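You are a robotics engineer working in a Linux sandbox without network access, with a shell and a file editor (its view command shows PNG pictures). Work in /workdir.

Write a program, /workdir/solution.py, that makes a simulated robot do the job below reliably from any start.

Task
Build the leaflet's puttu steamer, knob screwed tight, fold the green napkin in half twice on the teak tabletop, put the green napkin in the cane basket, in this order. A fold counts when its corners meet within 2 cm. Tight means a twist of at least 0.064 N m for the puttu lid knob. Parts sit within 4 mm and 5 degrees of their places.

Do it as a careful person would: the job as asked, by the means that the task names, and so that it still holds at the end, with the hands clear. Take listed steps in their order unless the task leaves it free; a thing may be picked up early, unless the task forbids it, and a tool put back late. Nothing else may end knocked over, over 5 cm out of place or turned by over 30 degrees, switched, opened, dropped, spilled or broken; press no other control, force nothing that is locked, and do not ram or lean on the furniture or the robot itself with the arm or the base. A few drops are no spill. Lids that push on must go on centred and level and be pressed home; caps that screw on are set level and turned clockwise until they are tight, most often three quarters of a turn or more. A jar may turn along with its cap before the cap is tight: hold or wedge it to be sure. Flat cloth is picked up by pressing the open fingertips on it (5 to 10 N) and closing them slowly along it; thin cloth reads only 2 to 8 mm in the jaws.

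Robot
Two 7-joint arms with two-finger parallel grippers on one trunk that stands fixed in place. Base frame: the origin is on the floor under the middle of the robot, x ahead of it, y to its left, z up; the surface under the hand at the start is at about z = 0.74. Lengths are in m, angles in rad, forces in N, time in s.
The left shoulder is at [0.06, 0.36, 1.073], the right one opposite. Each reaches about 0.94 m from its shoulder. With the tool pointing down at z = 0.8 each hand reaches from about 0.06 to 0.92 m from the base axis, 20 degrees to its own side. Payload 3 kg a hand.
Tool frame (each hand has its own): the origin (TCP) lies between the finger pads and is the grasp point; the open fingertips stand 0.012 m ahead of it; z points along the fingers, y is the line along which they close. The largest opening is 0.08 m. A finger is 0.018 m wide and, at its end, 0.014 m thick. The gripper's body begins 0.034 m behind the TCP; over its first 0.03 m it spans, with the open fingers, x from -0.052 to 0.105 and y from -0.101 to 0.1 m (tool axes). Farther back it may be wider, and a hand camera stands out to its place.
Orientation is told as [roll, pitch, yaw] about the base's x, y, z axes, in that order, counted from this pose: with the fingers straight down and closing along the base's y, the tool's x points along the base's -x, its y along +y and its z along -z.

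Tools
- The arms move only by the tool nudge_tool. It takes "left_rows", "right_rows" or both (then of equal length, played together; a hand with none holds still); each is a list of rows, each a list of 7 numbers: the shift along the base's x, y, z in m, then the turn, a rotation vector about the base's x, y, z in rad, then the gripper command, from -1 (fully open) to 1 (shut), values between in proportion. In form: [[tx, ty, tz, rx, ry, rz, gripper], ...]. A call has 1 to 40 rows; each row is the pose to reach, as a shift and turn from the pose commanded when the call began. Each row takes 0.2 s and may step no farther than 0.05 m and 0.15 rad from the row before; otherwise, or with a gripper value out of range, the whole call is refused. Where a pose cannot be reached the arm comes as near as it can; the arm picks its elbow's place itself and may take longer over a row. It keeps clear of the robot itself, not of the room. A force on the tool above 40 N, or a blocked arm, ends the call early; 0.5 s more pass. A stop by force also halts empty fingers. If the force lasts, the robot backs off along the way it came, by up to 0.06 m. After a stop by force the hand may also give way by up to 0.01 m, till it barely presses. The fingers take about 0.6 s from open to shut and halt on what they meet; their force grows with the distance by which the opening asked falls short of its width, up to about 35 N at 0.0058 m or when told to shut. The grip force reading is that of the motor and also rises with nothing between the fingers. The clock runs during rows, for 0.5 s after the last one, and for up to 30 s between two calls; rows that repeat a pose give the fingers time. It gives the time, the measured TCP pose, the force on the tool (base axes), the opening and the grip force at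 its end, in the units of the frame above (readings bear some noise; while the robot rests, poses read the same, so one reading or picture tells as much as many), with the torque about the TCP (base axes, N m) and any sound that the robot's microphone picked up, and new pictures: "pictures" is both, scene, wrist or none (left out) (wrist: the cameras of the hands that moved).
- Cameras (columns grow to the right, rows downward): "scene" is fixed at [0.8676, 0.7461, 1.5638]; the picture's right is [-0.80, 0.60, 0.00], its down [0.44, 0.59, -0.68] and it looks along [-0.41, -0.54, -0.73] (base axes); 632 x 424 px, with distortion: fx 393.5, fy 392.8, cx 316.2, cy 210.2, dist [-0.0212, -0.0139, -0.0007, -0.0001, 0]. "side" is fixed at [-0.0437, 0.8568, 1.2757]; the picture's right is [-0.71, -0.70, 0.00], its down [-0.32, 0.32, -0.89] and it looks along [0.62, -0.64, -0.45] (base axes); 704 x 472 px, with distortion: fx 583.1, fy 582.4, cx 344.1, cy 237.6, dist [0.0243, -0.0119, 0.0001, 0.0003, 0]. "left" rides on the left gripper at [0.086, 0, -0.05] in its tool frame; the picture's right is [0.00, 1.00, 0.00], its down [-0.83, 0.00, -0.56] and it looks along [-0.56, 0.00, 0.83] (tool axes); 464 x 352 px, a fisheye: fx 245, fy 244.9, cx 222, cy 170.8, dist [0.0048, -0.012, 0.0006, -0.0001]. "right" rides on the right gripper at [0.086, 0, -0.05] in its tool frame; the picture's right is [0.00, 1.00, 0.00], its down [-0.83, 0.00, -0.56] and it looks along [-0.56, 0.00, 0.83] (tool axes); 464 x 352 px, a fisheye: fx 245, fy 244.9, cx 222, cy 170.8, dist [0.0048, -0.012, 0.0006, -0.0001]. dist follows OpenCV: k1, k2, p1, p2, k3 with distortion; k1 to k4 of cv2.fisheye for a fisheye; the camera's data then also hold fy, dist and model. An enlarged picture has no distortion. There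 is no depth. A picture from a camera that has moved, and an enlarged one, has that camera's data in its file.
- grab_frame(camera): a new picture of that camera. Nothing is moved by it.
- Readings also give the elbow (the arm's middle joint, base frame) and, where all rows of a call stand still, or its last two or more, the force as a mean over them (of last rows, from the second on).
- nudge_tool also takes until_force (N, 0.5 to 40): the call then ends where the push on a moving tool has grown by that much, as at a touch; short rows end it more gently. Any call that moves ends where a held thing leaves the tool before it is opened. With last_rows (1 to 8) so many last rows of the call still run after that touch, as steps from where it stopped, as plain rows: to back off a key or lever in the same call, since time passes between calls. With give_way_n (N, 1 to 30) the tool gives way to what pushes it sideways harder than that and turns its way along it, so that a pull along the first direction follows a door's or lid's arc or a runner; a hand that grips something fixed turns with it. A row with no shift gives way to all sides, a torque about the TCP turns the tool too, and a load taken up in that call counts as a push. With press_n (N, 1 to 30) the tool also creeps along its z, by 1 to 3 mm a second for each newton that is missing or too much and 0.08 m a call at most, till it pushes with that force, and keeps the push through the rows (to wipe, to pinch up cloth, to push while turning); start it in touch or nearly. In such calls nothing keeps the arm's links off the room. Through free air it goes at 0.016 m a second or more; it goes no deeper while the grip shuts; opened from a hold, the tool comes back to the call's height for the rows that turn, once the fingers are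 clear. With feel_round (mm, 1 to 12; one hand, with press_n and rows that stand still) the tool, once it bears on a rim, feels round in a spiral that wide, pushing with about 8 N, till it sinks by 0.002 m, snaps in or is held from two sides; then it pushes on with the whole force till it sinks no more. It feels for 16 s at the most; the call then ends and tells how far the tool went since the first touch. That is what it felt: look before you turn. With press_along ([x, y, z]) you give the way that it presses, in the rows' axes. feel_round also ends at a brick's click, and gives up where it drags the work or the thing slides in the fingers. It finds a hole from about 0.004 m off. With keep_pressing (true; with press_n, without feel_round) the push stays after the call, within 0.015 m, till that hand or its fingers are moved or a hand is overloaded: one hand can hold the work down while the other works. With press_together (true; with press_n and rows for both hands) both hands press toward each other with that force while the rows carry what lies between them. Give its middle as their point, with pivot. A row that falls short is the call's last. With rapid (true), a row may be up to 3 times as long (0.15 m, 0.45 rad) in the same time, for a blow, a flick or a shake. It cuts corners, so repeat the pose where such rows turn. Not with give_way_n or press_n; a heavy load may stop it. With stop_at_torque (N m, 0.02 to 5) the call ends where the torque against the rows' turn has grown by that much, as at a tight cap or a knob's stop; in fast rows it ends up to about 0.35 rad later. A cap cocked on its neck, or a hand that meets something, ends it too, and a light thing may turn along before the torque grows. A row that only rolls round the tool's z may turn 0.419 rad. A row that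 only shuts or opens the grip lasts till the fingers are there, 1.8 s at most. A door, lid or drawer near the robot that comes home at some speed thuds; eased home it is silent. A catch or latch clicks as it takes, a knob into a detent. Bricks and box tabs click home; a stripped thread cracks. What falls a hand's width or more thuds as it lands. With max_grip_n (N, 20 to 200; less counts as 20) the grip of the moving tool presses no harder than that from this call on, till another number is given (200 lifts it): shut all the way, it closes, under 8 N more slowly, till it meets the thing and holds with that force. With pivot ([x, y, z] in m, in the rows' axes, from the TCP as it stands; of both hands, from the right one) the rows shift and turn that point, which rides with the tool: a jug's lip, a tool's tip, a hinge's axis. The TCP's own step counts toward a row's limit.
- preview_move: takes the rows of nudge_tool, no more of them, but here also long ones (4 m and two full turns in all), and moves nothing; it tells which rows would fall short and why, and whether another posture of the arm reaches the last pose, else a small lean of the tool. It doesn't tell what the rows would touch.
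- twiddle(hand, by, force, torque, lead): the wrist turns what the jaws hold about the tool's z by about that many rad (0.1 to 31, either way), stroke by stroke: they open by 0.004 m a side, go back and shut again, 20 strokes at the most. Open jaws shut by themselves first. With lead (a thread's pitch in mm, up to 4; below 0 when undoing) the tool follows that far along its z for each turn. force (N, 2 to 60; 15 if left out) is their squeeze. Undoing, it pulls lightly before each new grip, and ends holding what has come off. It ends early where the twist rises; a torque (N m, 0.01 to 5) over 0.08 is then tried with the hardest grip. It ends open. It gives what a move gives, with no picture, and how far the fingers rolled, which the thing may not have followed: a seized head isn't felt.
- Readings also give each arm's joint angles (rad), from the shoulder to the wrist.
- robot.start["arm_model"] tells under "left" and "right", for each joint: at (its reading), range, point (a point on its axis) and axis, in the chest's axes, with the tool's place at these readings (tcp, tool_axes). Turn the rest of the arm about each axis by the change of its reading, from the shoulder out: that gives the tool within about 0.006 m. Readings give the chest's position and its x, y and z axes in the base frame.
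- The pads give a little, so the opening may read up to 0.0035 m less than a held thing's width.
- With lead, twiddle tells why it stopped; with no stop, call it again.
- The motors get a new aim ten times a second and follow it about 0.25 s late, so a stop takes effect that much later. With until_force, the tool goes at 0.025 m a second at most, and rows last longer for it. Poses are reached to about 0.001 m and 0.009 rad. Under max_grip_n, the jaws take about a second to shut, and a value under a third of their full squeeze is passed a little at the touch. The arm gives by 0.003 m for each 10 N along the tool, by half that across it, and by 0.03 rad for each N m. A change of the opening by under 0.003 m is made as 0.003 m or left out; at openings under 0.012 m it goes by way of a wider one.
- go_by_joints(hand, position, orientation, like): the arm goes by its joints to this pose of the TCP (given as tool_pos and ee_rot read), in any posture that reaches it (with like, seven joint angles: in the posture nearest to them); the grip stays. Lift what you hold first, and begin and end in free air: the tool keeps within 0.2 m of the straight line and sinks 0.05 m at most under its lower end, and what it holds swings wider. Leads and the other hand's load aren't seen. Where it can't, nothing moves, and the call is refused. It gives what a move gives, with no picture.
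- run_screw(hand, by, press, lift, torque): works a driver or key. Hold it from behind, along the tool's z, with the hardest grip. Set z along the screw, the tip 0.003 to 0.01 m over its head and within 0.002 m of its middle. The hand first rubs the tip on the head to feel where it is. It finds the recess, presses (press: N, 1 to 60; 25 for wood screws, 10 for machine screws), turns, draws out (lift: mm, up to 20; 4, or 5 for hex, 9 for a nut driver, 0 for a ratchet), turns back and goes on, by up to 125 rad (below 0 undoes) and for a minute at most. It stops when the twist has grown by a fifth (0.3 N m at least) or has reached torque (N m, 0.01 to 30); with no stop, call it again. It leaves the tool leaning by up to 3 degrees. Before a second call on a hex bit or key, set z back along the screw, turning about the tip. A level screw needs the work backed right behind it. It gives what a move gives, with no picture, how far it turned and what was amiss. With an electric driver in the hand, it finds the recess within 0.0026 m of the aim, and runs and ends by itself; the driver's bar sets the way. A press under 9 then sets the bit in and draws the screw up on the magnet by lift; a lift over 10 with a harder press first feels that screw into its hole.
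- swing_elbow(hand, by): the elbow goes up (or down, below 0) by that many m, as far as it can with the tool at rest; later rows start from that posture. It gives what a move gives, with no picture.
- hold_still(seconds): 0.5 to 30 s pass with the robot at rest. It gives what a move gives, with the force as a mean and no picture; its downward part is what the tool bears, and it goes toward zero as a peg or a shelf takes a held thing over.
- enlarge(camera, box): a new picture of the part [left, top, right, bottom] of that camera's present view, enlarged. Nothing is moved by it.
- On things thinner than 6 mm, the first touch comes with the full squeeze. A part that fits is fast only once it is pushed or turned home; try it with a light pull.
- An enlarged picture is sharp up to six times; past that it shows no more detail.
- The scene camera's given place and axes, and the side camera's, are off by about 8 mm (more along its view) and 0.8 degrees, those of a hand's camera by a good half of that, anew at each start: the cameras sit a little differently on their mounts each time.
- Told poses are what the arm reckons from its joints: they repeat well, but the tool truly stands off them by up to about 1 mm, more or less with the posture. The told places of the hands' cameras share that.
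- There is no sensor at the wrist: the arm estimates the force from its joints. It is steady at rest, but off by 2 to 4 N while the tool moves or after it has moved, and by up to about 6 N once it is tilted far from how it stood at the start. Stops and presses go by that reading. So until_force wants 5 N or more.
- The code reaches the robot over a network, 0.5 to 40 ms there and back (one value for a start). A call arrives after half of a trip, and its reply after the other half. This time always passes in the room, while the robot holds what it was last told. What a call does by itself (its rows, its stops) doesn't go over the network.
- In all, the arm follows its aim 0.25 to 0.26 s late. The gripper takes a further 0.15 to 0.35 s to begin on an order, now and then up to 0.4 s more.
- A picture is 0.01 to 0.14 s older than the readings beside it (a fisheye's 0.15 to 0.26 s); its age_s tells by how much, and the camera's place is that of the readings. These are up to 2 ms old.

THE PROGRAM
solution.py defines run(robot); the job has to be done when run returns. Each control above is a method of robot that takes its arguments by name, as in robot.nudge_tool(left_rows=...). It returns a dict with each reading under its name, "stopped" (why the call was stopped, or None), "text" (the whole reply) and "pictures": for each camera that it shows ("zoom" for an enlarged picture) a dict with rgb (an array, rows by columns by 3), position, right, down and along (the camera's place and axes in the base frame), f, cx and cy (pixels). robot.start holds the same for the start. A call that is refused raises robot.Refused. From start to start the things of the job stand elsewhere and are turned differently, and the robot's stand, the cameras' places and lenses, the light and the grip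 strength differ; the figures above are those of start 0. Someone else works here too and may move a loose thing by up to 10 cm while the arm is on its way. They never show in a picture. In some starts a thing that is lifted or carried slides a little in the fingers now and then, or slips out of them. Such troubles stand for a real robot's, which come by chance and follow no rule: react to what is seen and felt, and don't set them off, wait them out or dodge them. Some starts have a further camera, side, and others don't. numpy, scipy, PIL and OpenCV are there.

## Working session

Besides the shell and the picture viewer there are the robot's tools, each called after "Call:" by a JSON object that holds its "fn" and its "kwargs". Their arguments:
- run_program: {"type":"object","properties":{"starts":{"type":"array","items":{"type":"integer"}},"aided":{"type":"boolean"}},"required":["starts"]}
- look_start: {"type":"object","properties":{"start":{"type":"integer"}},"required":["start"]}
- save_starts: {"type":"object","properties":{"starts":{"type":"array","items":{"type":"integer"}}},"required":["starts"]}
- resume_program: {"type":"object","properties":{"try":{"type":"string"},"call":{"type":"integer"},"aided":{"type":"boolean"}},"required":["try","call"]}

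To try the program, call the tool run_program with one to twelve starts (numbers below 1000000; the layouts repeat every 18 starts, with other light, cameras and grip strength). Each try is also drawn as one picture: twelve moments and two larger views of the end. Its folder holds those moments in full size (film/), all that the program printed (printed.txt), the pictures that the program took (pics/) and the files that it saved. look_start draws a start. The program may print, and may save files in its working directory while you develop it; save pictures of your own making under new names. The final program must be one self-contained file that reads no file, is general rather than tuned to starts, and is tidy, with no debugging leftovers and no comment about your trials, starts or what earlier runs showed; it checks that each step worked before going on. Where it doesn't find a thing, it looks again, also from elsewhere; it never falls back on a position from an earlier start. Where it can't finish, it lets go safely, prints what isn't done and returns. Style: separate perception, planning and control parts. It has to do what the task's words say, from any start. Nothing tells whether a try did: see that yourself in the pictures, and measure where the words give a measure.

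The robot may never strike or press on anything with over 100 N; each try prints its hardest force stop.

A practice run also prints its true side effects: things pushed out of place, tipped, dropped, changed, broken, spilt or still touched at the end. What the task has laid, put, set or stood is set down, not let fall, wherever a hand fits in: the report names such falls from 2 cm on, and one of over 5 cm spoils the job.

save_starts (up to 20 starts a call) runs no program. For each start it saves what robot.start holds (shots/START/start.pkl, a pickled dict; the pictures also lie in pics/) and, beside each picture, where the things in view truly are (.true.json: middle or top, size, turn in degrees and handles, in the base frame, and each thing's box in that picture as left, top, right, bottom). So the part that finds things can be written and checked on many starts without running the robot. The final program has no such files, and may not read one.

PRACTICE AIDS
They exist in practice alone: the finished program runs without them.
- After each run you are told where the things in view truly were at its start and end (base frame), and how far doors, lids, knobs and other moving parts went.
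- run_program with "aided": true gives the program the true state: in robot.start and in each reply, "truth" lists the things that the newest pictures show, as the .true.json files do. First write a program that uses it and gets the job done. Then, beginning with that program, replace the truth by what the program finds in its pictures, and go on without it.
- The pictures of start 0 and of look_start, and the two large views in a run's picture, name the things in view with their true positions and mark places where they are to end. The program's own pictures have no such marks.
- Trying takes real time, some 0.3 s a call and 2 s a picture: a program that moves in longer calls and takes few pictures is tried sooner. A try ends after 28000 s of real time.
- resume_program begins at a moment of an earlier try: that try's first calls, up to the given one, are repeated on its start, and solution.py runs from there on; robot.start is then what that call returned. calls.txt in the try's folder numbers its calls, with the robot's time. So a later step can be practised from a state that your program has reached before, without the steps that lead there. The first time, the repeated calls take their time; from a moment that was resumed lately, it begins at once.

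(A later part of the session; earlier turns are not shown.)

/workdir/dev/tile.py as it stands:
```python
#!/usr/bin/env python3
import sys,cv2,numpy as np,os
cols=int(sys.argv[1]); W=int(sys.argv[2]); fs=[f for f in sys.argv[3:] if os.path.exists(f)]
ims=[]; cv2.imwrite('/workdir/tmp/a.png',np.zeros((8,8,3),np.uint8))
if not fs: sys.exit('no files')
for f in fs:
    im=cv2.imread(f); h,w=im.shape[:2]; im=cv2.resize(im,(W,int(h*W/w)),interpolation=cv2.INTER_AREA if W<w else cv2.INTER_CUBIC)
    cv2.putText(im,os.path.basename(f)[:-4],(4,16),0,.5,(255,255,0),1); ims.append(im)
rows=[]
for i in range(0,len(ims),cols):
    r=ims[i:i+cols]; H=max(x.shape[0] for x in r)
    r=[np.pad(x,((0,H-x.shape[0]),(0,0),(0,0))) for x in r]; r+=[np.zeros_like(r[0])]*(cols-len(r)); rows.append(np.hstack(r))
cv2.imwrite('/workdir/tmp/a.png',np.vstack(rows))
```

```bash
cd /workdir; for s in 131 134 135 136 139 142 143; do echo "=== $s"; sed -n '/^BUILT/,$p' runs/045_start$s/log.txt | grep -vE "^  (File|  )|Traceback|taut|the force on the tool changed" | sed -E 's/ real [0-9]+//; s/#[0-9]+ t [0-9.]+//; s/end \[.*\] ang/ang/; s/ run .*//; s/ z \[.*//' | cut -c1-190; done
```

```text
=== 131
BUILT t 461.3 #272
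LOOK n01 share 0.19 folds 0 0 d [69, 91, 99, 144, 214, 238] rect [0.221 0.159]  
 PLAN thru span 0.124 pick -66 ang -30 sweep 36
  pinch [0.0035, 0.0032]
LOOK n02 share 0.66 folds 0 0 d [139, 171, 234, 270, 276, 348] rect [0.336 0.321]  
 PLAN plough span 0.000 pick -61 ang 15 sweep 76
  pinch [0.0053]
LOOK n03 share 0.50 folds 0 0 d [111, 137, 179, 180, 262, 347] rect [0.322 0.265]  
 PLAN thru span 0.249 pick -82 ang -22 sweep 59
  pinch [0.0038, 0.0018]
  #313 t=599.2 nudge_tool right hand out of reach, approached as far as the arm can: row 11 (row 11: the arm would meet the other arm; short by 0.024 m and 0.035 rad)
LOOK n04 share 0.62 folds 0 0 d [163, 217, 221, 241, 350, 376] rect [0.354 0.31 ]  
 PLAN hem span 0.191 pick -144 ang 158 sweep -58
  pinch [0.0018, 0.0024]
LOOK n05 share 0.82 folds 0 1 d [250, 312, 322, 352, 410, 457] rect [0.351 0.333] sheet 0:s61/d74/z6 1:s13/d11/z0 2:s1/d4/z3 3:s26/d16/z10 
 STROKE left [0.534  0.4891 0.7665]
 STROKE left [0.384  0.1469 0.7565]
LOOK n06 share 0.85 folds 0 1 d [255, 322, 334, 349, 422, 463] rect [0.355 0.347] sheet 0:s59/d64/z4 1:s22/d19/z0 2:s2/d4/z3 3:s10/d16/z10 
 PLAN hem span 0.187 pick -21 ang -30 sweep -9
  pinch [0.0018, 0.0018]
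  #369 t=741.8 nudge_tool left hand out of reach, approached as far as the arm can: row 3 (row 3: the arm is stretched; short by 0.02 m and 0.0 rad)
LOOK n07 share 0.84 folds 0 1 d [275, 321, 324, 351, 444, 452] rect [0.353 0.332] sheet 0:s44/d58/z3 1:s7/d6/z8 2:s7/d2/z0 3:s12/d19/z10 
 STROKE left [0.6094 0.4987 0.7665]
LOOK n08 share 0.84 folds 0 1 d [275, 321, 324, 351, 444, 452] rect [0.354 0.332] sheet 0:s46/d63/z3 1:s7/d7/z8 2:s5/d1/z0 3:s12/d18/z10 
 PLAN hem span 0.251 pick -34 ang -30 sweep 4
  pinch [0.0018, 0.0035]
  #396 t=810.7 nudge_tool left hand out of reach, approached as far as the arm can: row 2 (row 2: the arm is stretched; short by 0.02 m and 0.0 rad)
LOOK n09 share 0.91 folds 0 1 d [326, 329, 344, 356, 471, 486] rect [0.363 0.35 ] sheet 0:s8/d9/z4 1:s5/d5/z10 2:s4/d1/z0 3:s13/d18/z4 
 STROKE left [0.5926 0.5054 0.7665]
LOOK n10 share 0.92 folds 0 1 d [328, 335, 348, 356, 479, 487] rect [0.361 0.353] sheet 0:s7/d7/z4 1:s5/d4/z10 2:s4/d0/z0 3:s12/d17/z2 
 PLAN hem span 0.233 pick -31 ang -30 sweep 1
  pinch [0.0028, 0.0021]
  #425 t=880.3 nudge_tool left hand out of reach, approached as far as the arm can: row 3 (row 3: the arm is stretched; short by 0.03 m and 0.0 rad)
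  #427 t=885.0 nudge_tool left hand out of reach, approached as far as the arm can: row 3 (row 3: the arm is stretched; short by 0.023 m and 0.0 rad)
LOOK n11 share 0.91 folds 0 1 d [309, 338, 346, 353, 472, 480] rect [0.358 0.353] sheet 0:s14/d19/z5 1:s14/d10/z1 2:s4/d2/z0 3:s10/d14/z2 
LOOK n12 share 0.91 folds 0 1 d [309, 338, 346, 353, 472, 480] rect [0.357 0.354] sheet 0:s14/d19/z5 1:s14/d10/z1 2:s3/d2/z0 3:s10/d14/z2 
 PLAN hem span 0.189 pick -29 ang -38 sweep -9
  pinch [0.0021, 0.0035]
  #447 t=931.6 nudge_tool left hand out of reach, approached as far as the arm can: row 3 (row 3: the arm is stretched; short by 0.03 m and 0.0 rad)
LOOK n13 share 0.77 folds 0 0 d [234, 314, 326, 356, 396, 466] rect [0.353 0.336]  
 PLAN hem span 0.188 pick -35 ang -30 sweep 5
  pinch [0.0021, 0.0021]
LOOK n14 share 0.76 folds 0 0 d [242, 314, 327, 355, 410, 463] rect [0.353 0.332]  
 PLAN hem span 0.126 pick 139 ang 128 sweep -11
  pinch [0.0018, 0.0018]
<run_path>.StepFailed: the napkin did not come to lie folded in the basket

end t 1040.0
=== 134
BUILT t 688.7 #429
LOOK n01 share 0.21 folds 0 0 d [76, 108, 111, 133, 216, 238] rect [0.258 0.158]  
 PLAN hem span 0.124 pick -174 ang 165 sweep -21
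  pinch [0.0025, 0.002]
LOOK n02 share 0.53 folds 0 0 d [71, 283, 285, 311, 331, 364] rect [0.364 0.267]  
 PLAN hem span 0.123 pick 166 ang 172 sweep 7
  pinch [0.004, 0.002]
LOOK n03 share 0.58 folds 0 0 d [151, 272, 281, 314, 343, 424] rect [0.367 0.28 ]  
 PLAN hem span 0.155 pick 174 ang 165 sweep -9
  pinch [0.002, 0.0022]
LOOK n04 share 0.64 folds 0 0 d [209, 250, 268, 336, 350, 403] rect [0.349 0.273]  
 PLAN plough span 0.131 pick -29 ang -8 sweep 22
  pinch [0.002, 0.0013]
LOOK n05 share 0.83 folds 0 0 d [265, 341, 347, 348, 453, 464] rect [0.353 0.346]  
 PLAN hem span 0.268 pick 172 ang 172 sweep 1
  pinch [0.0016, 0.002]
LOOK n06 share 0.95 folds 0 1 d [339, 343, 352, 353, 485, 496] rect [0.357 0.357] sheet 0:s9/d7/z0 1:s6/d3/z1 2:s2/d2/z2 3:s12/d14/z0 
 PLAN fold span 0.316 pick -9 ang -60 sweep -51
  pinch [0.002, 0.002]
LOOK n07 share 0.49 folds 1 1 d [9, 11, 351, 353, 354, 356] rect [0.359 0.18 ]  
 PLAN fold span 0.144 pick 30 ang 30 sweep 0
  pinch [0.0029, 0.0038]
LOOK n08 share 0.25 folds 2 1 d [5, 9, 12, 12, 14, 16] rect [0.185 0.183]  
 PLAN stow span 0.144 pick 32 ang 5 sweep -27
  pinch [0.0049, 0.0029]
LOOK n09 share 0.25 folds 2 1 d [2, 8, 9, 10, 17, 18] rect [0.192 0.179]  
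STOWED [2, 8, 9, 10, 17, 18]
end t 1005.2
=== 135
BUILT t 522.8 #307
LOOK n01 share 0.21 folds 0 0 d [74, 97, 101, 140, 212, 240] rect [0.217 0.188]  
 PLAN thru span 0.211 pick 20 ang 7 sweep -13
  #316 t=539.4 nudge_tool stopped in row 2 (left hand): the force on the tool passed its limit at 40 N (the readings are from after the stop); the commanded pose is now the measured one
  pinch [0.0022, 0.0024]
LOOK n02 share 0.49 folds 0 0 d [99, 249, 291, 340, 343, 468] rect [0.463 0.241]  
 PLAN hem span 0.192 pick -125 ang 180 sweep -55
  pinch [0.005, 0.0014]
LOOK n03 share 0.71 folds 0 0 d [152, 312, 315, 319, 352, 457] rect [0.354 0.314]  
 PLAN hem span 0.209 pick 178 ang 180 sweep 2
  pinch [0.0019, 0.0032]
LOOK n04 share 0.72 folds 0 0 d [158, 312, 323, 326, 340, 447] rect [0.344 0.33 ]  
 PLAN hem span 0.209 pick 179 ang 180 sweep 1
  pinch [0.0021, 0.0021]
LOOK n05 share 0.78 folds 0 0 d [211, 321, 322, 342, 383, 456] rect [0.349 0.331]  
 PLAN plough span 0.207 pick -5 ang 0 sweep 5
  pinch [0.003, 0.0042]
LOOK n06 share 0.79 folds 0 0 d [207, 281, 343, 351, 399, 444] rect [0.351 0.313]  
 PLAN plough span 0.235 pick -80 ang 0 sweep 80
  pinch [0.0046, 0.0051]
  #398 t=764.8 nudge_tool stopped in row 4 (right hand): the held thing left the tool; the commanded pose is now the measured one
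PRINT Handling the napkin: the napkin slipped out of the fingers.
LOOK n07 share 0.41 folds 0 0 d [29, 181, 200, 219, 220, 386] rect [0.437 0.207]  
 PLAN hem span 0.141 pick 149 ang 172 sweep 23
  pinch [0.0, 0.0019]
PRINT Handling the napkin: a pinch came up empty.
LOOK n08 share 0.39 folds 0 0 d [24, 179, 195, 216, 217, 379] rect [0.424 0.202]  
 PLAN thru span 0.319 pick -83 ang 0 sweep 83
  pinch [0.0046, 0.0024]
PRINT Handling the napkin: the napkin slipped out of the fingers.
LOOK n09 share 0.35 folds 0 0 d [17, 198, 199, 209, 211, 408] rect [0.424 0.153]  
 PLAN thru span 0.365 pick 69 ang 7 sweep -62
  pinch [0.0034, 0.0038]
LOOK n10 share 0.57 folds 0 0 d [107, 224, 286, 290, 345, 457] rect [0.464 0.268]  
 PLAN hem span 0.245 pick -129 ang 180 sweep -51
  pinch [0.0106, 0.0022]
LOOK n11 share 0.87 folds 0 1 d [295, 318, 339, 345, 454, 461] rect [0.357 0.343] sheet 0:s17/d29/z0 1:s14/d15/z3 2:s19/d26/z3 3:s16/d25/z0 
 STROKE right [ 0.7525 -0.055   0.7565]
 STROKE left [0.7279 0.3131 0.7565]
 STROKE right [0.3629 0.2859 0.7565]
 STROKE left [ 0.3796 -0.0869  0.7565]
LOOK n12 share 0.90 folds 0 1 d [330, 334, 341, 349, 476, 481] rect [0.356 0.351] sheet 0:s14/d14/z0 1:s5/d5/z1 2:s8/d10/z0 3:s19/d16/z0 
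 PLAN plough span 0.251 pick 3 ang 0 sweep -3
  pinch [0.0051, 0.0021]
LOOK n13 share 0.94 folds 0 1 d [333, 341, 351, 354, 481, 494] rect [0.356 0.354] sheet 0:s10/d8/z0 1:s9/d8/z4 2:s6/d7/z6 3:s9/d9/z0 
 PLAN fold span 0.318 pick -87 ang -83 sweep 5
  pinch [0.0019, 0.0019]
LOOK n14 share 0.50 folds 1 1 d [5, 10, 349, 354, 356, 361] rect [0.361 0.184]  
 PLAN fold span 0.148 pick 7 ang 7 sweep 1
  pinch [0.0035, 0.0043]
<run_path>.StepFailed: the napkin did not come to lie folded in the basket

end t 1111.2
=== 136
BUILT t 485.6 #265
LOOK n01 share 0.19 folds 0 0 d [56, 99, 105, 126, 195, 224] rect [0.206 0.17 ]  
 PLAN thru span 0.172 pick 20 ang -15 sweep -35
  pinch [0.0007, 0.0047]
PRINT Handling the napkin: a pinch came up empty.
LOOK n02 share 0.18 folds 0 0 d [71, 99, 104, 142, 214, 244] rect [0.215 0.168]  
 PLAN thru span 0.175 pick 10 ang -15 sweep -25
  pinch [0.0029, 0.0032]
LOOK n03 share 0.39 folds 0 0 d [43, 135, 158, 273, 302, 350] rect [0.319 0.246]  
 PLAN hem span 0.153 pick 111 ang 120 sweep 9
  pinch [0.0018, 0.0022]
LOOK n04 share 0.76 folds 0 0 d [134, 310, 323, 336, 337, 428] rect [0.365 0.325]  
 PLAN plough span 0.259 pick -67 ang -8 sweep 59
  pinch [0.0022, 0.0022]
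LOOK n05 share 0.80 folds 0 1 d [265, 293, 319, 353, 432, 439] rect [0.354 0.322] sheet 0:s55/d59/z0 1:s52/d52/z0 2:s10/d53/z2 3:s25/d43/z38 
 STROKE left [0.3665 0.4817 0.7665]
 STROKE left [0.7341 0.0708 0.7565]
LOOK n06 share 0.80 folds 0 1 d [262, 296, 330, 333, 414, 451] rect [0.352 0.322] sheet 0:s45/d50/z0 1:s43/d42/z0 2:s19/d65/z2 3:s11/d27/z22 
 PLAN plough span 0.250 pick -87 ang 0 sweep 87
  pinch [0.0018, 0.0022]
  #355 t=700.9 nudge_tool stopped in row 4 (left hand): the held thing left the tool; the commanded pose is now the measured one
PRINT Handling the napkin: the napkin slipped out of the fingers.
LOOK n07 share 0.35 folds 0 0 d [64, 112, 169, 246, 293, 405] rect [0.428 0.166]  
 PLAN thru span 0.281 pick 96 ang 165 sweep 69
  pinch [0.004, 0.0022]
LOOK n08 share 0.53 folds 0 0 d [137, 145, 231, 290, 343, 415] rect [0.364 0.311]  
 PLAN plough span 0.255 pick -65 ang -15 sweep 50
  pinch [0.0022, 0.0047]
LOOK n09 share 0.90 folds 0 1 d [308, 309, 334, 353, 454, 467] rect [0.352 0.351] sheet 0:s12/d31/z22 1:s4/d11/z0 2:s11/d12/z5 3:s23/d35/z28 
 STROKE left [0.3205 0.046  0.7565]
LOOK n10 share 0.90 folds 0 1 d [309, 323, 348, 353, 468, 473] rect [0.358 0.351] sheet 0:s14/d31/z22 1:s5/d10/z0 2:s12/d11/z5 3:s13/d16/z9 
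 PLAN plough span 0.246 pick -12 ang 0 sweep 12
  pinch [0.0025, 0.0029]
LOOK n11 share 0.89 folds 0 1 d [292, 322, 346, 349, 459, 465] rect [0.361 0.349] sheet 0:s23/d47/z24 1:s13/d16/z0 2:s1/d2/z7 3:s6/d9/z11 
 STROKE left [0.736  0.0353 0.7565]
LOOK n12 share 0.91 folds 0 1 d [318, 341, 345, 348, 465, 491] rect [0.364 0.363] sheet 0:s2/d13/z15 1:s8/d17/z0 2:s10/d13/z7 3:s15/d18/z11 
 PLAN plough span 0.248 pick 1 ang 0 sweep -1
  pinch [0.0022, 0.0025]
LOOK n13 share 0.89 folds 0 1 d [303, 336, 342, 345, 460, 476] rect [0.365 0.352] sheet 0:s17/d28/z16 1:s14/d14/z0 2:s3/d3/z7 3:s6/d9/z12 
 STROKE left [0.7332 0.0331 0.7565]
LOOK n14 share 0.89 folds 0 1 d [311, 333, 335, 341, 461, 472] rect [0.363 0.349] sheet 0:s20/d37/z11 1:s14/d12/z0 2:s2/d2/z7 3:s7/d9/z6 
 PLAN plough span 0.255 pick -96 ang 0 sweep 96
  pinch [0.0018, 0.004]
<run_path>.StepFailed: the napkin did not come to lie folded in the basket

end t 993.6
=== 139
BUILT t 499.1 #304
LOOK n01 share 0.18 folds 0 0 d [72, 103, 113, 149, 221, 258] rect [0.235 0.163]  
 PLAN thru span 0.178 pick 6 ang -15 sweep -21
  pinch [0.0086, 0.0027]
LOOK n02 share 0.35 folds 0 0 d [38, 176, 201, 212, 227, 341] rect [0.376 0.199]  
 PLAN hem span 0.153 pick 118 ang 165 sweep 47
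  pinch [0.0023, 0.0086]
LOOK n03 share 0.65 folds 0 0 d [131, 237, 252, 332, 337, 350] rect [0.348 0.281]  
 PLAN plough span 0.231 pick -100 ang -15 sweep 85
  pinch [0.0047, 0.0016]
LOOK n04 share 0.94 folds 0 1 d [334, 346, 350, 351, 487, 490] rect [0.355 0.354] sheet 0:s5/d4/z0 1:s9/d11/z0 2:s3/d10/z11 3:s15/d19/z0 
LOOK n05 share 0.94 folds 0 1 d [334, 346, 350, 351, 487, 490] rect [0.354 0.353] sheet 0:s5/d4/z0 1:s10/d11/z0 2:s2/d10/z11 3:s15/d25/z0 
 PLAN plough span 0.252 pick -13 ang -15 sweep -2
  pinch [0.0023, 0.002]
LOOK n06 share 0.93 folds 0 1 d [330, 344, 344, 347, 480, 485] rect [0.353 0.351] sheet 0:s6/d5/z2 1:s9/d10/z0 2:s9/d10/z2 3:s15/d13/z0 
LOOK n07 share 0.93 folds 0 1 d [330, 344, 344, 347, 480, 485] rect [0.353 0.35 ] sheet 0:s6/d5/z2 1:s9/d10/z0 2:s8/d10/z2 3:s15/d13/z0 
 PLAN plough span 0.253 pick -17 ang -15 sweep 2
  pinch [0.0055, 0.002]
LOOK n08 share 0.92 folds 0 1 d [330, 340, 344, 346, 476, 485] rect [0.354 0.35 ] sheet 0:s5/d4/z-3 1:s9/d10/z0 2:s10/d12/z3 3:s13/d10/z0 
LOOK n09 share 0.92 folds 0 1 d [330, 340, 344, 346, 476, 485] rect [0.354 0.349] sheet 0:s5/d3/z-3 1:s9/d10/z0 2:s10/d12/z3 3:s13/d10/z0 
 PLAN plough span 0.252 pick -16 ang -15 sweep 1
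  pinch [0.0031, 0.002]
LOOK n10 share 0.91 folds 0 1 d [326, 330, 342, 343, 470, 478] rect [0.355 0.344] sheet 0:s6/d5/z0 1:s9/d10/z0 2:s12/d16/z2 3:s15/d10/z0 
LOOK n11 share 0.91 folds 0 1 d [326, 330, 342, 343, 470, 478] rect [0.355 0.344] sheet 0:s6/d5/z0 1:s9/d10/z0 2:s11/d16/z2 3:s15/d11/z0 
 PLAN plough span 0.253 pick -16 ang -15 sweep 1
  pinch [0.002, 0.002]
LOOK n12 share 0.92 folds 0 1 d [330, 335, 342, 343, 474, 481] rect [0.355 0.349] sheet 0:s6/d5/z2 1:s9/d10/z0 2:s12/d16/z0 3:s15/d8/z0 
LOOK n13 share 0.92 folds 0 1 d [330, 335, 342, 343, 474, 481] rect [0.355 0.349] sheet 0:s6/d5/z2 1:s9/d10/z0 2:s11/d15/z0 3:s14/d8/z0 
 PLAN plough span 0.252 pick -16 ang -15 sweep 1
  pinch [0.0023, 0.002]
LOOK n14 share 0.90 folds 0 1 d [314, 338, 343, 344, 462, 485] rect [0.355 0.347] sheet 0:s6/d5/z1 1:s9/d10/z0 2:s12/d12/z1 3:s41/d25/z0 
<run_path>.StepFailed: the napkin did not come to lie folded in the basket

end t 872.5
=== 142
BUILT t 549.9 #329
LOOK n01 share 0.21 folds 0 0 d [80, 116, 116, 156, 248, 271] rect [0.26  0.152]  
 PLAN hem span 0.123 pick -13 ang -15 sweep -2
  pinch [0.0041, 0.0032]
LOOK n02 share 0.65 folds 0 0 d [189, 205, 217, 317, 351, 355] rect [0.348 0.267]  
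 PLAN hem span 0.254 pick -112 ang 180 sweep -68
  pinch [0.002, 0.0031]
LOOK n03 share 0.94 folds 0 1 d [338, 341, 343, 351, 476, 494] rect [0.356 0.353] sheet 0:s6/d6/z0 1:s5/d7/z10 2:s7/d9/z3 3:s13/d12/z0 
 STROKE left [ 0.319  -0.1069  0.7565]
LOOK n04 share 0.95 folds 0 1 d [343, 347, 349, 351, 488, 494] rect [0.357 0.353] sheet 0:s6/d5/z0 1:s5/d7/z10 2:s7/d9/z3 3:s7/d5/z0 
 PLAN fold span 0.317 pick -2 ang -8 sweep -5
  pinch [0.002, 0.0025]
LOOK n05 share 0.50 folds 1 0 d [27, 44, 326, 352, 354, 379] rect [0.381 0.18 ]  
PRINT The napkin does not lie neatly folded, so it is spread again.
 PLAN hem span 0.269 pick 171 ang -172 sweep 16
  pinch [0.0038, 0.0049]
LOOK n06 share 0.50 folds 0 0 d [27, 262, 267, 284, 318, 345] rect [0.356 0.226]  
 PLAN hem span 0.174 pick -175 ang 180 sweep -5
  pinch [0.002, 0.0027]
LOOK n07 share 0.90 folds 0 1 d [246, 292, 336, 337, 365, 475] rect [0.35 0.35] sheet 0:s12/d8/z0 1:s7/d7/z7 2:s65/d126/z1 3:s15/d17/z13 
 STROKE right [0.3278 0.3131 0.7665]
 STROKE left [ 0.301  -0.0649  0.7565]
LOOK n08 share 0.91 folds 0 1 d [260, 292, 338, 348, 366, 490] rect [0.355 0.353] sheet 0:s11/d8/z0 1:s7/d6/z8 2:s67/d127/z1 3:s5/d6/z7 
 PLAN plough span 0.255 pick -92 ang 0 sweep 92
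  pinch [0.0022, 0.0031]
LOOK n09 share 0.91 folds 0 1 d [304, 344, 353, 354, 470, 485] rect [0.358 0.354] sheet 0:s15/d19/z3 1:s6/d6/z5 2:s5/d2/z0 3:s19/d28/z19 
 STROKE right [ 0.7171 -0.0851  0.7565]
LOOK n10 share 0.93 folds 0 1 d [312, 351, 351, 353, 479, 487] rect [0.357 0.356] sheet 0:s17/d20/z2 1:s4/d5/z5 2:s4/d1/z0 3:s14/d24/z15 
 PLAN plough span 0.258 pick -91 ang 0 sweep 91
  pinch [0.002, 0.002]
LOOK n11 share 0.94 folds 0 1 d [327, 343, 348, 356, 479, 493] rect [0.359 0.353] sheet 0:s6/d7/z0 1:s5/d5/z5 2:s8/d7/z1 3:s13/d15/z10 
LOOK n12 share 0.94 folds 0 1 d [327, 343, 348, 356, 479, 493] rect [0.359 0.353] sheet 0:s6/d7/z0 1:s5/d5/z5 2:s9/d8/z1 3:s14/d15/z10 
 PLAN plough span 0.256 pick -92 ang 0 sweep 92
  pinch [0.0034, 0.0061]
LOOK n13 share 0.93 folds 0 1 d [330, 345, 350, 351, 479, 494] rect [0.356 0.352] sheet 0:s6/d5/z0 1:s21/d21/z0 2:s10/d8/z0 3:s6/d8/z10 
 STROKE right [ 0.7167 -0.091   0.7565]
LOOK n14 share 0.95 folds 0 1 d [342, 345, 351, 356, 492, 494] rect [0.357 0.356] sheet 0:s6/d4/z0 1:s6/d6/z3 2:s10/d9/z0 3:s6/d8/z10 
 PLAN fold span 0.320 pick -89 ang -60 sweep 29
  pinch [0.002, 0.002]
<run_path>.StepFailed: the napkin did not come to lie folded in the basket

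end t 1034.7
=== 143
BUILT t 575.3 #348
LOOK n01 share 0.25 folds 0 0 d [77, 81, 102, 146, 216, 243] rect [0.279 0.174]  
 PLAN thru span 0.187 pick -26 ang -22 sweep 3
  pinch [0.0022, 0.0019]
LOOK n02 share 0.73 folds 0 0 d [223, 225, 270, 315, 349, 415] rect [0.346 0.303]  
 PLAN hem span 0.252 pick 154 ang 90 sweep -64
  pinch [0.0019, 0.003]
LOOK n03 share 0.92 folds 0 1 d [333, 346, 348, 352, 487, 488] rect [0.354 0.353] sheet 0:s6/d3/z0 1:s11/d9/z0 2:s12/d13/z0 3:s6/d5/z0 
 PLAN fold span 0.315 pick -90 ang -83 sweep 8
  pinch [0.0019, 0.0056]
LOOK n04 share 0.48 folds 1 1 d [5, 6, 349, 353, 354, 358] rect [0.358 0.181]  
 PLAN fold span 0.145 pick 7 ang 0 sweep -7
  pinch [0.0027, 0.0045]
LOOK n05 share 0.26 folds 2 1 d [5, 12, 18, 20, 24, 25] rect [0.191 0.182]  
 PLAN stow span 0.143 pick 1 ang 1 sweep 0
  pinch [0.0056, 0.0051]
  #429 t=765.2 nudge_tool stopped in row 4 (left hand): the held thing left the tool; the commanded pose is now the measured one
PRINT Handling the napkin: the napkin slipped out of the fingers.
LOOK n06 share 0.19 folds 2 0 d [6, 19, 25, 39, 41, 56] rect [0.189 0.185]  
PRINT The napkin does not lie neatly folded, so it is spread again.
 PLAN thru span 0.163 pick 62 ang -15 sweep -77
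  pinch [0.0053, 0.0045]
  #445 t=816.5 nudge_tool left hand out of reach, approached as far as the arm can: row 8 (row 8: the arm would meet the other arm; short by 0.021 m and 0.0 rad)
LOOK n07 share 0.21 folds 0 0 d [19, 25, 41, 204, 224, 233] rect [0.24  0.167]  
 PLAN hem span 0.135 pick 124 ang -172 sweep 64
  pinch [0.003, 0.004]
LOOK n08 share 0.21 folds 0 0 d [15, 61, 180, 194, 241, 254] rect [0.271 0.15 ]  
 PLAN hem span 0.122 pick -178 ang 172 sweep -10
  #476 t=894.1 nudge_tool left hand out of reach, approached as far as the arm can: row 1 (row 1: the arm would meet the other arm; short by 0.004 m and 0.0 rad)
  pinch [0.0499, 0.0496]
PRINT Handling the napkin: a hand did not get to its place (out of reach).
LOOK n09 share 0.21 folds 0 0 d [15, 61, 180, 194, 241, 254] rect [0.271 0.148]  
 PLAN thru span 0.176 pick -177 ang 90 sweep -93
  pinch [0.0048, 0.0075]
LOOK n10 share 0.21 folds 0 0 d [20, 46, 292, 308, 312, 326] rect [0.37  0.124]  
 PLAN thru span 0.191 pick -70 ang -38 sweep 32
  pinch [0.0042, 0.0032]
  #511 t=984.9 nudge_tool right hand out of reach, approached as far as the arm can: row 8 (row 8: the arm would meet the other arm; short by 0.014 m and 0.0 rad)
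  #512 t=985.6 nudge_tool right hand out of reach, approached as far as the arm can: row 1 (row 1: the arm would meet the other arm; short by 0.01 m and 0.035 rad)
PRINT Handling the napkin: the hands could not follow their way.
LOOK n11 share 0.17 folds 0 0 d [30, 30, 195, 216, 219, 238] rect [0.328 0.092]  
 PLAN thru span 0.257 pick -67 ang -38 sweep 30
  #527 t=1017.5 nudge_tool stopped in row 3 (left hand): the force on the tool passed its limit at 40 N (the readings are from after the stop); the commanded pose is now the measured one
  pinch [0.0037, 0.0122]
LOOK n12 share 0.33 folds 0 0 d [33, 88, 283, 305, 309, 328] rect [0.382 0.178]  
 PLAN hem span 0.125 pick -160 ang 172 sweep -28
  pinch [0.0021, 0.0019]
LOOK n13 share 0.52 folds 0 0 d [164, 224, 237, 259, 333, 405] rect [0.371 0.226]  
 PLAN plough span 0.265 pick 75 ang 0 sweep -75
  #563 t=1107.9 nudge_tool stopped in row 2 (left hand): the force on the tool passed its limit at 40 N (the readings are from after the stop); the commanded pose is now the measured one
  pinch [0.0018, 0.0]
PRINT Handling the napkin: a pinch came up empty.
LOOK n14 share 0.53 folds 0 0 d [161, 233, 249, 270, 341, 414] rect [0.38  0.226]  
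 PLAN plough span 0.219 pick 77 ang -8 sweep -85
  pinch [0.0019, 0.0]
PRINT Handling the napkin: a pinch came up empty.
<run_path>.StepFailed: the napkin did not come to lie folded in the basket

end t 1145.3
```

```bash
cd /workdir; R=runs/045_start; python3 dev/tile.py 4 480 ${R}130/n05.png ${R}130/n06.png ${R}130/n12.png ${R}130/n13.png ${R}134/n07.png ${R}134/n08.png ${R}143/n04.png ${R}143/n05.png ${R}142/n04.png ${R}142/n05.png ${R}130/n14.png ${R}134/n09.png
```

```text
(no output)
```

View /workdir/tmp/a.png

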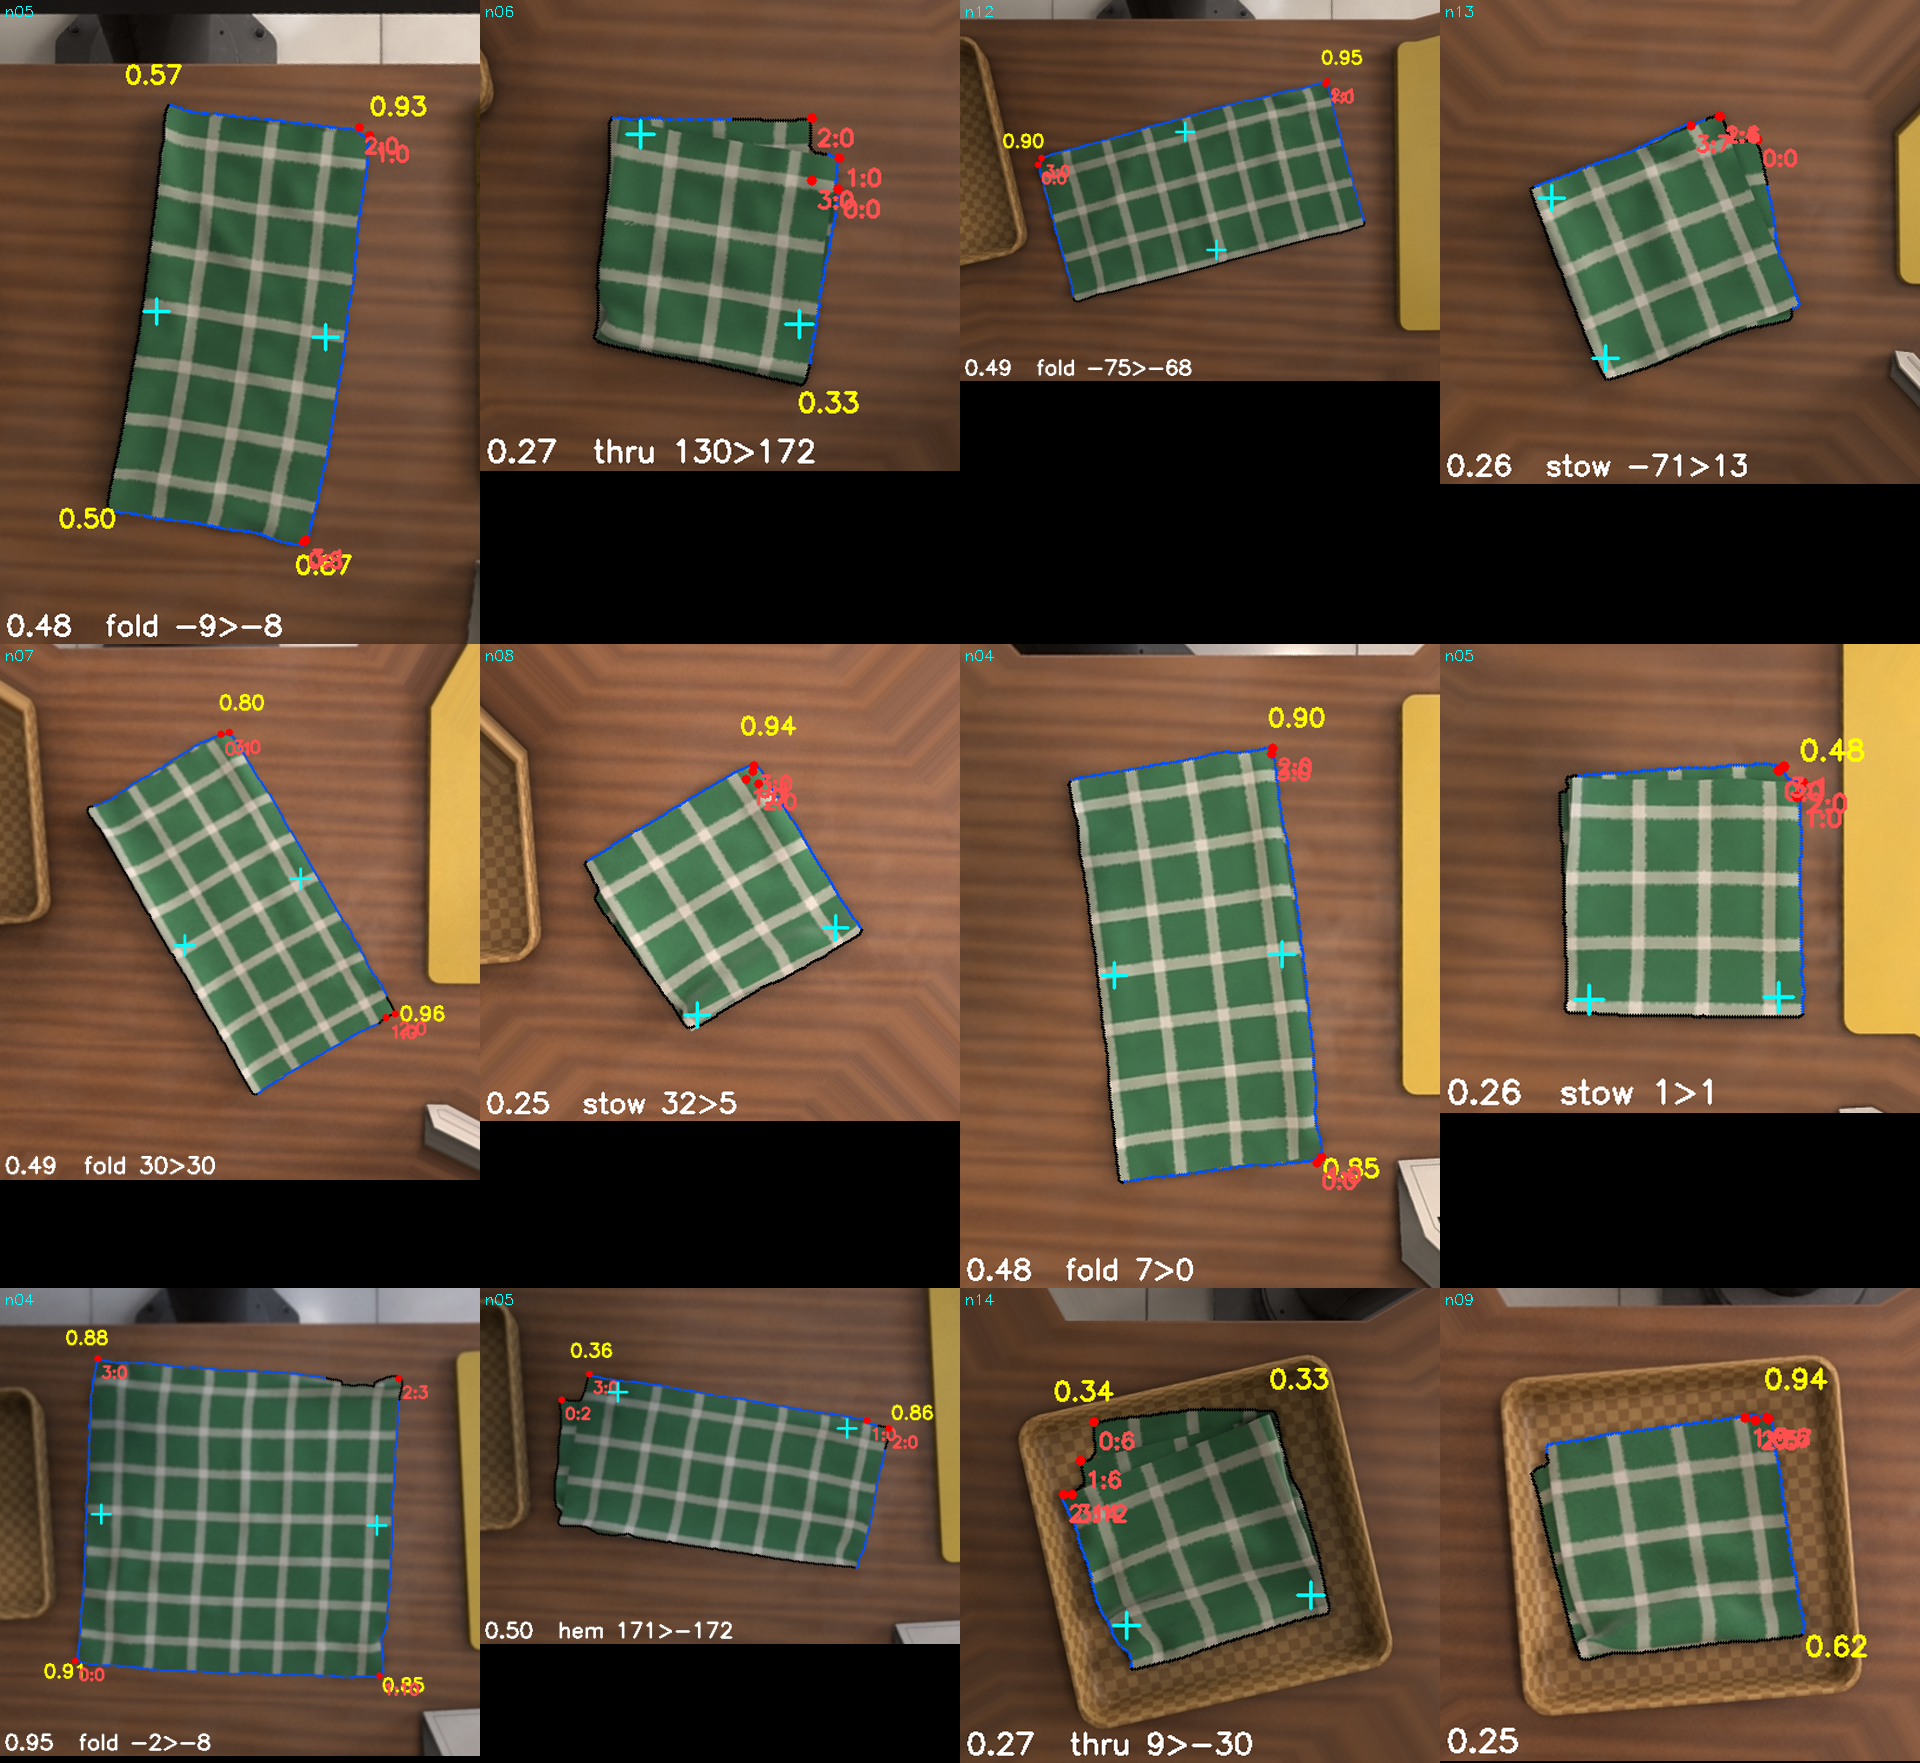

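```bash
cd /workdir; R=runs/045_start; python3 dev/tile.py 4 500 ${R}126/n03.png ${R}126/n04.png ${R}126/n07.png ${R}126/n13.png ${R}126/n07_s.png ${R}136/n09.png ${R}136/n12.png ${R}136/n12_s.png ${R}139/n08.png ${R}139/n14.png ${R}128/n08.png ${R}129/n14.png
```

```text
(no output)
```

View /workdir/tmp/a.png

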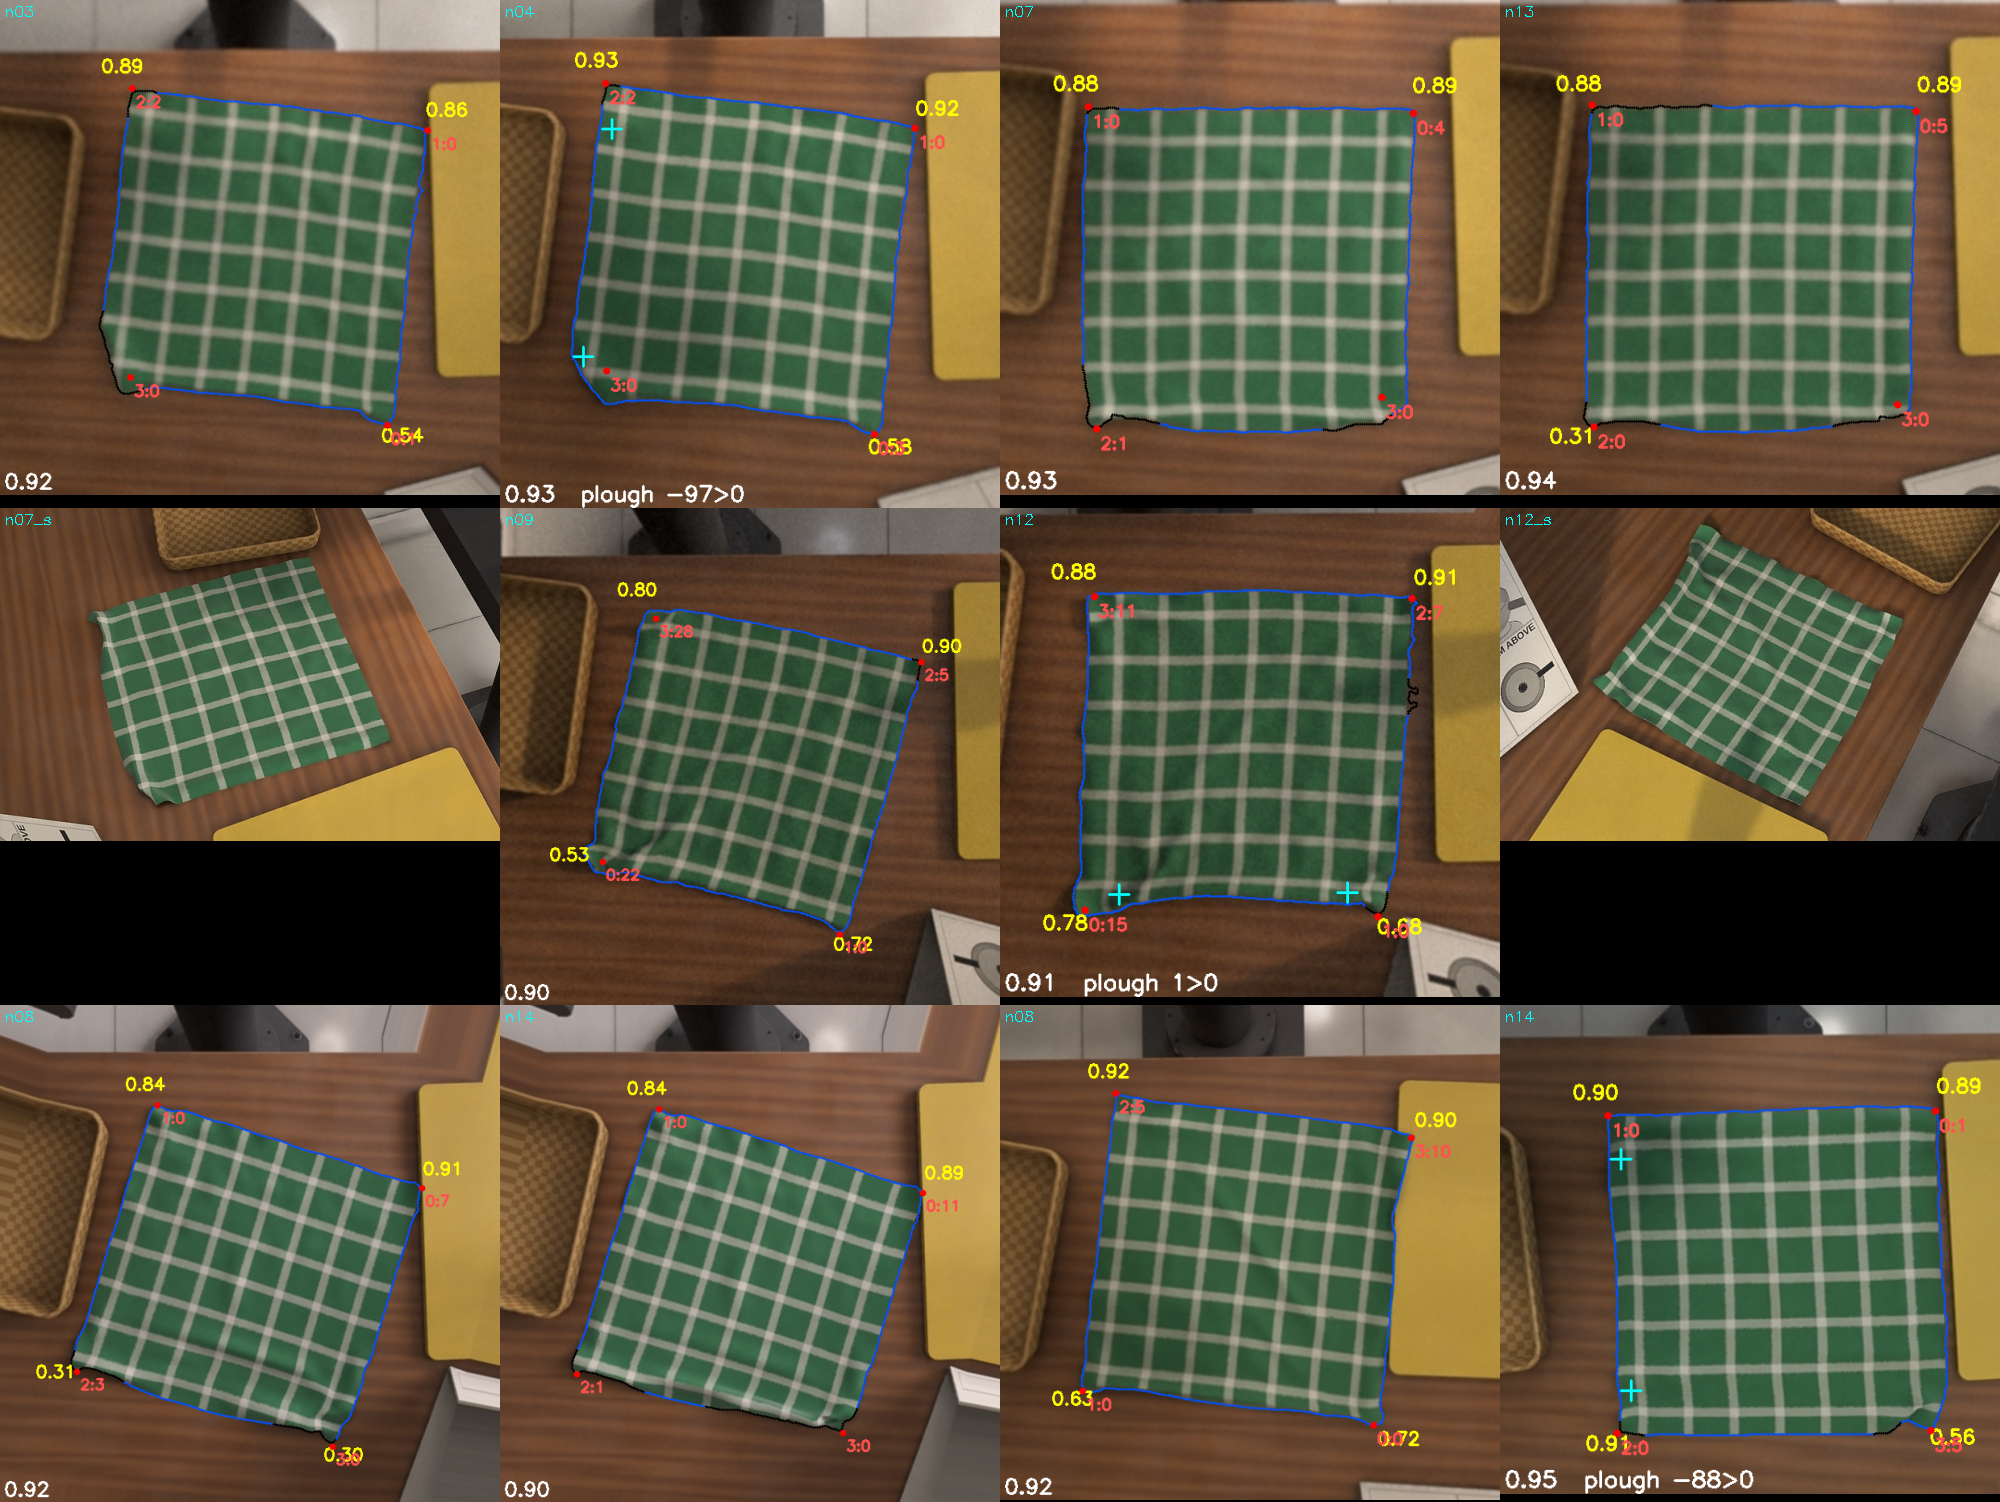

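```bash
cd /workdir; ls runs/036* runs/037* runs/038* | head -70; for r in runs/036* runs/037* runs/038*; do echo == $r; cut -c1-250 $r/log.txt | head -40; done
```

```text
runs/036_start9:
calls.txt
film
film.png
log.txt
pics
printed.txt
solution.py
t0.png
t1.png
t2.png

runs/037_start9:
calls.txt
film
film.png
log.txt
pics
printed.txt
solution.py
t0.png
t1.png
t2.png

runs/038_start9:
calls.txt
film
film.png
log.txt
pics
printed.txt
solution.py
t0.png
t1.png
t2.png
== runs/036_start9
/workdir/runs/036_start9
VAR (0.05, 7, 0.018, 0, 7)
0 0 F [ 0.5 -2.1  7.2] z 0.754 w 0.0018 moved [-19. -12.  13.  17.] [-23. -12.  12.  17.]
1 -0.105 F [ 0.5 -1.2  5.5] z 0.7544 w 0.0022 moved [-8. -7. 23. 25.] [-7. -7. 35. 30.]
2 0.105 F [-1.8 -1.   7.4] z 0.7566 w 0.0027 moved [-28. -16.  -6.  -4.] [-30. -30.  -6.  -1.]
end t 463.7 real 281
== runs/037_start9
/workdir/runs/037_start9
VAR (0.05, 20, 0.018, 0, 7)
0 0 F [-0.2 -0.7 10.8] z 0.7539 w 0.0018 moved [-19. -10.  15.  19.] [-26. -10.  13.  17.]
1 -0.105 F [ 0.5 -0.9 13.2] z 0.754 w 0.0023 moved [-2. -3. 26. 27.] [-8. -8. 25. 22.]
  #28 t=446.6 nudge_tool stopped in row 8 (right hand): the held thing left the tool; the commanded pose is now the measured one
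2 0.105 F [-0.5 -0.2 11.2] z 0.7538 w 0.0026 moved [-26. -14.  10.  10.] [-13. -32.  10.  10.]
end t 452.2 real 213
== runs/038_start9
/workdir/runs/038_start9
VAR (0.076, 7, 0.018, 0, 10)
0 0 F [-1.  -1.6  5.7] z 0.7541 w 0.0026 moved [-40. -29.  27.  29.] [-44. -27.  34.  36.]
1 -0.105 F [-1.7 -0.1  4. ] z 0.754 w 0.0029 moved [-21. -20.  33.  25.] [-28. -27.  37.  25.]
2 0.105 F [-0.5 -2.6  6.6] z 0.754 w 0.0027 moved [-21. -21.  -2.  -2.] [-22. -31.  -3.  -3.]
end t 468.8 real 179
```

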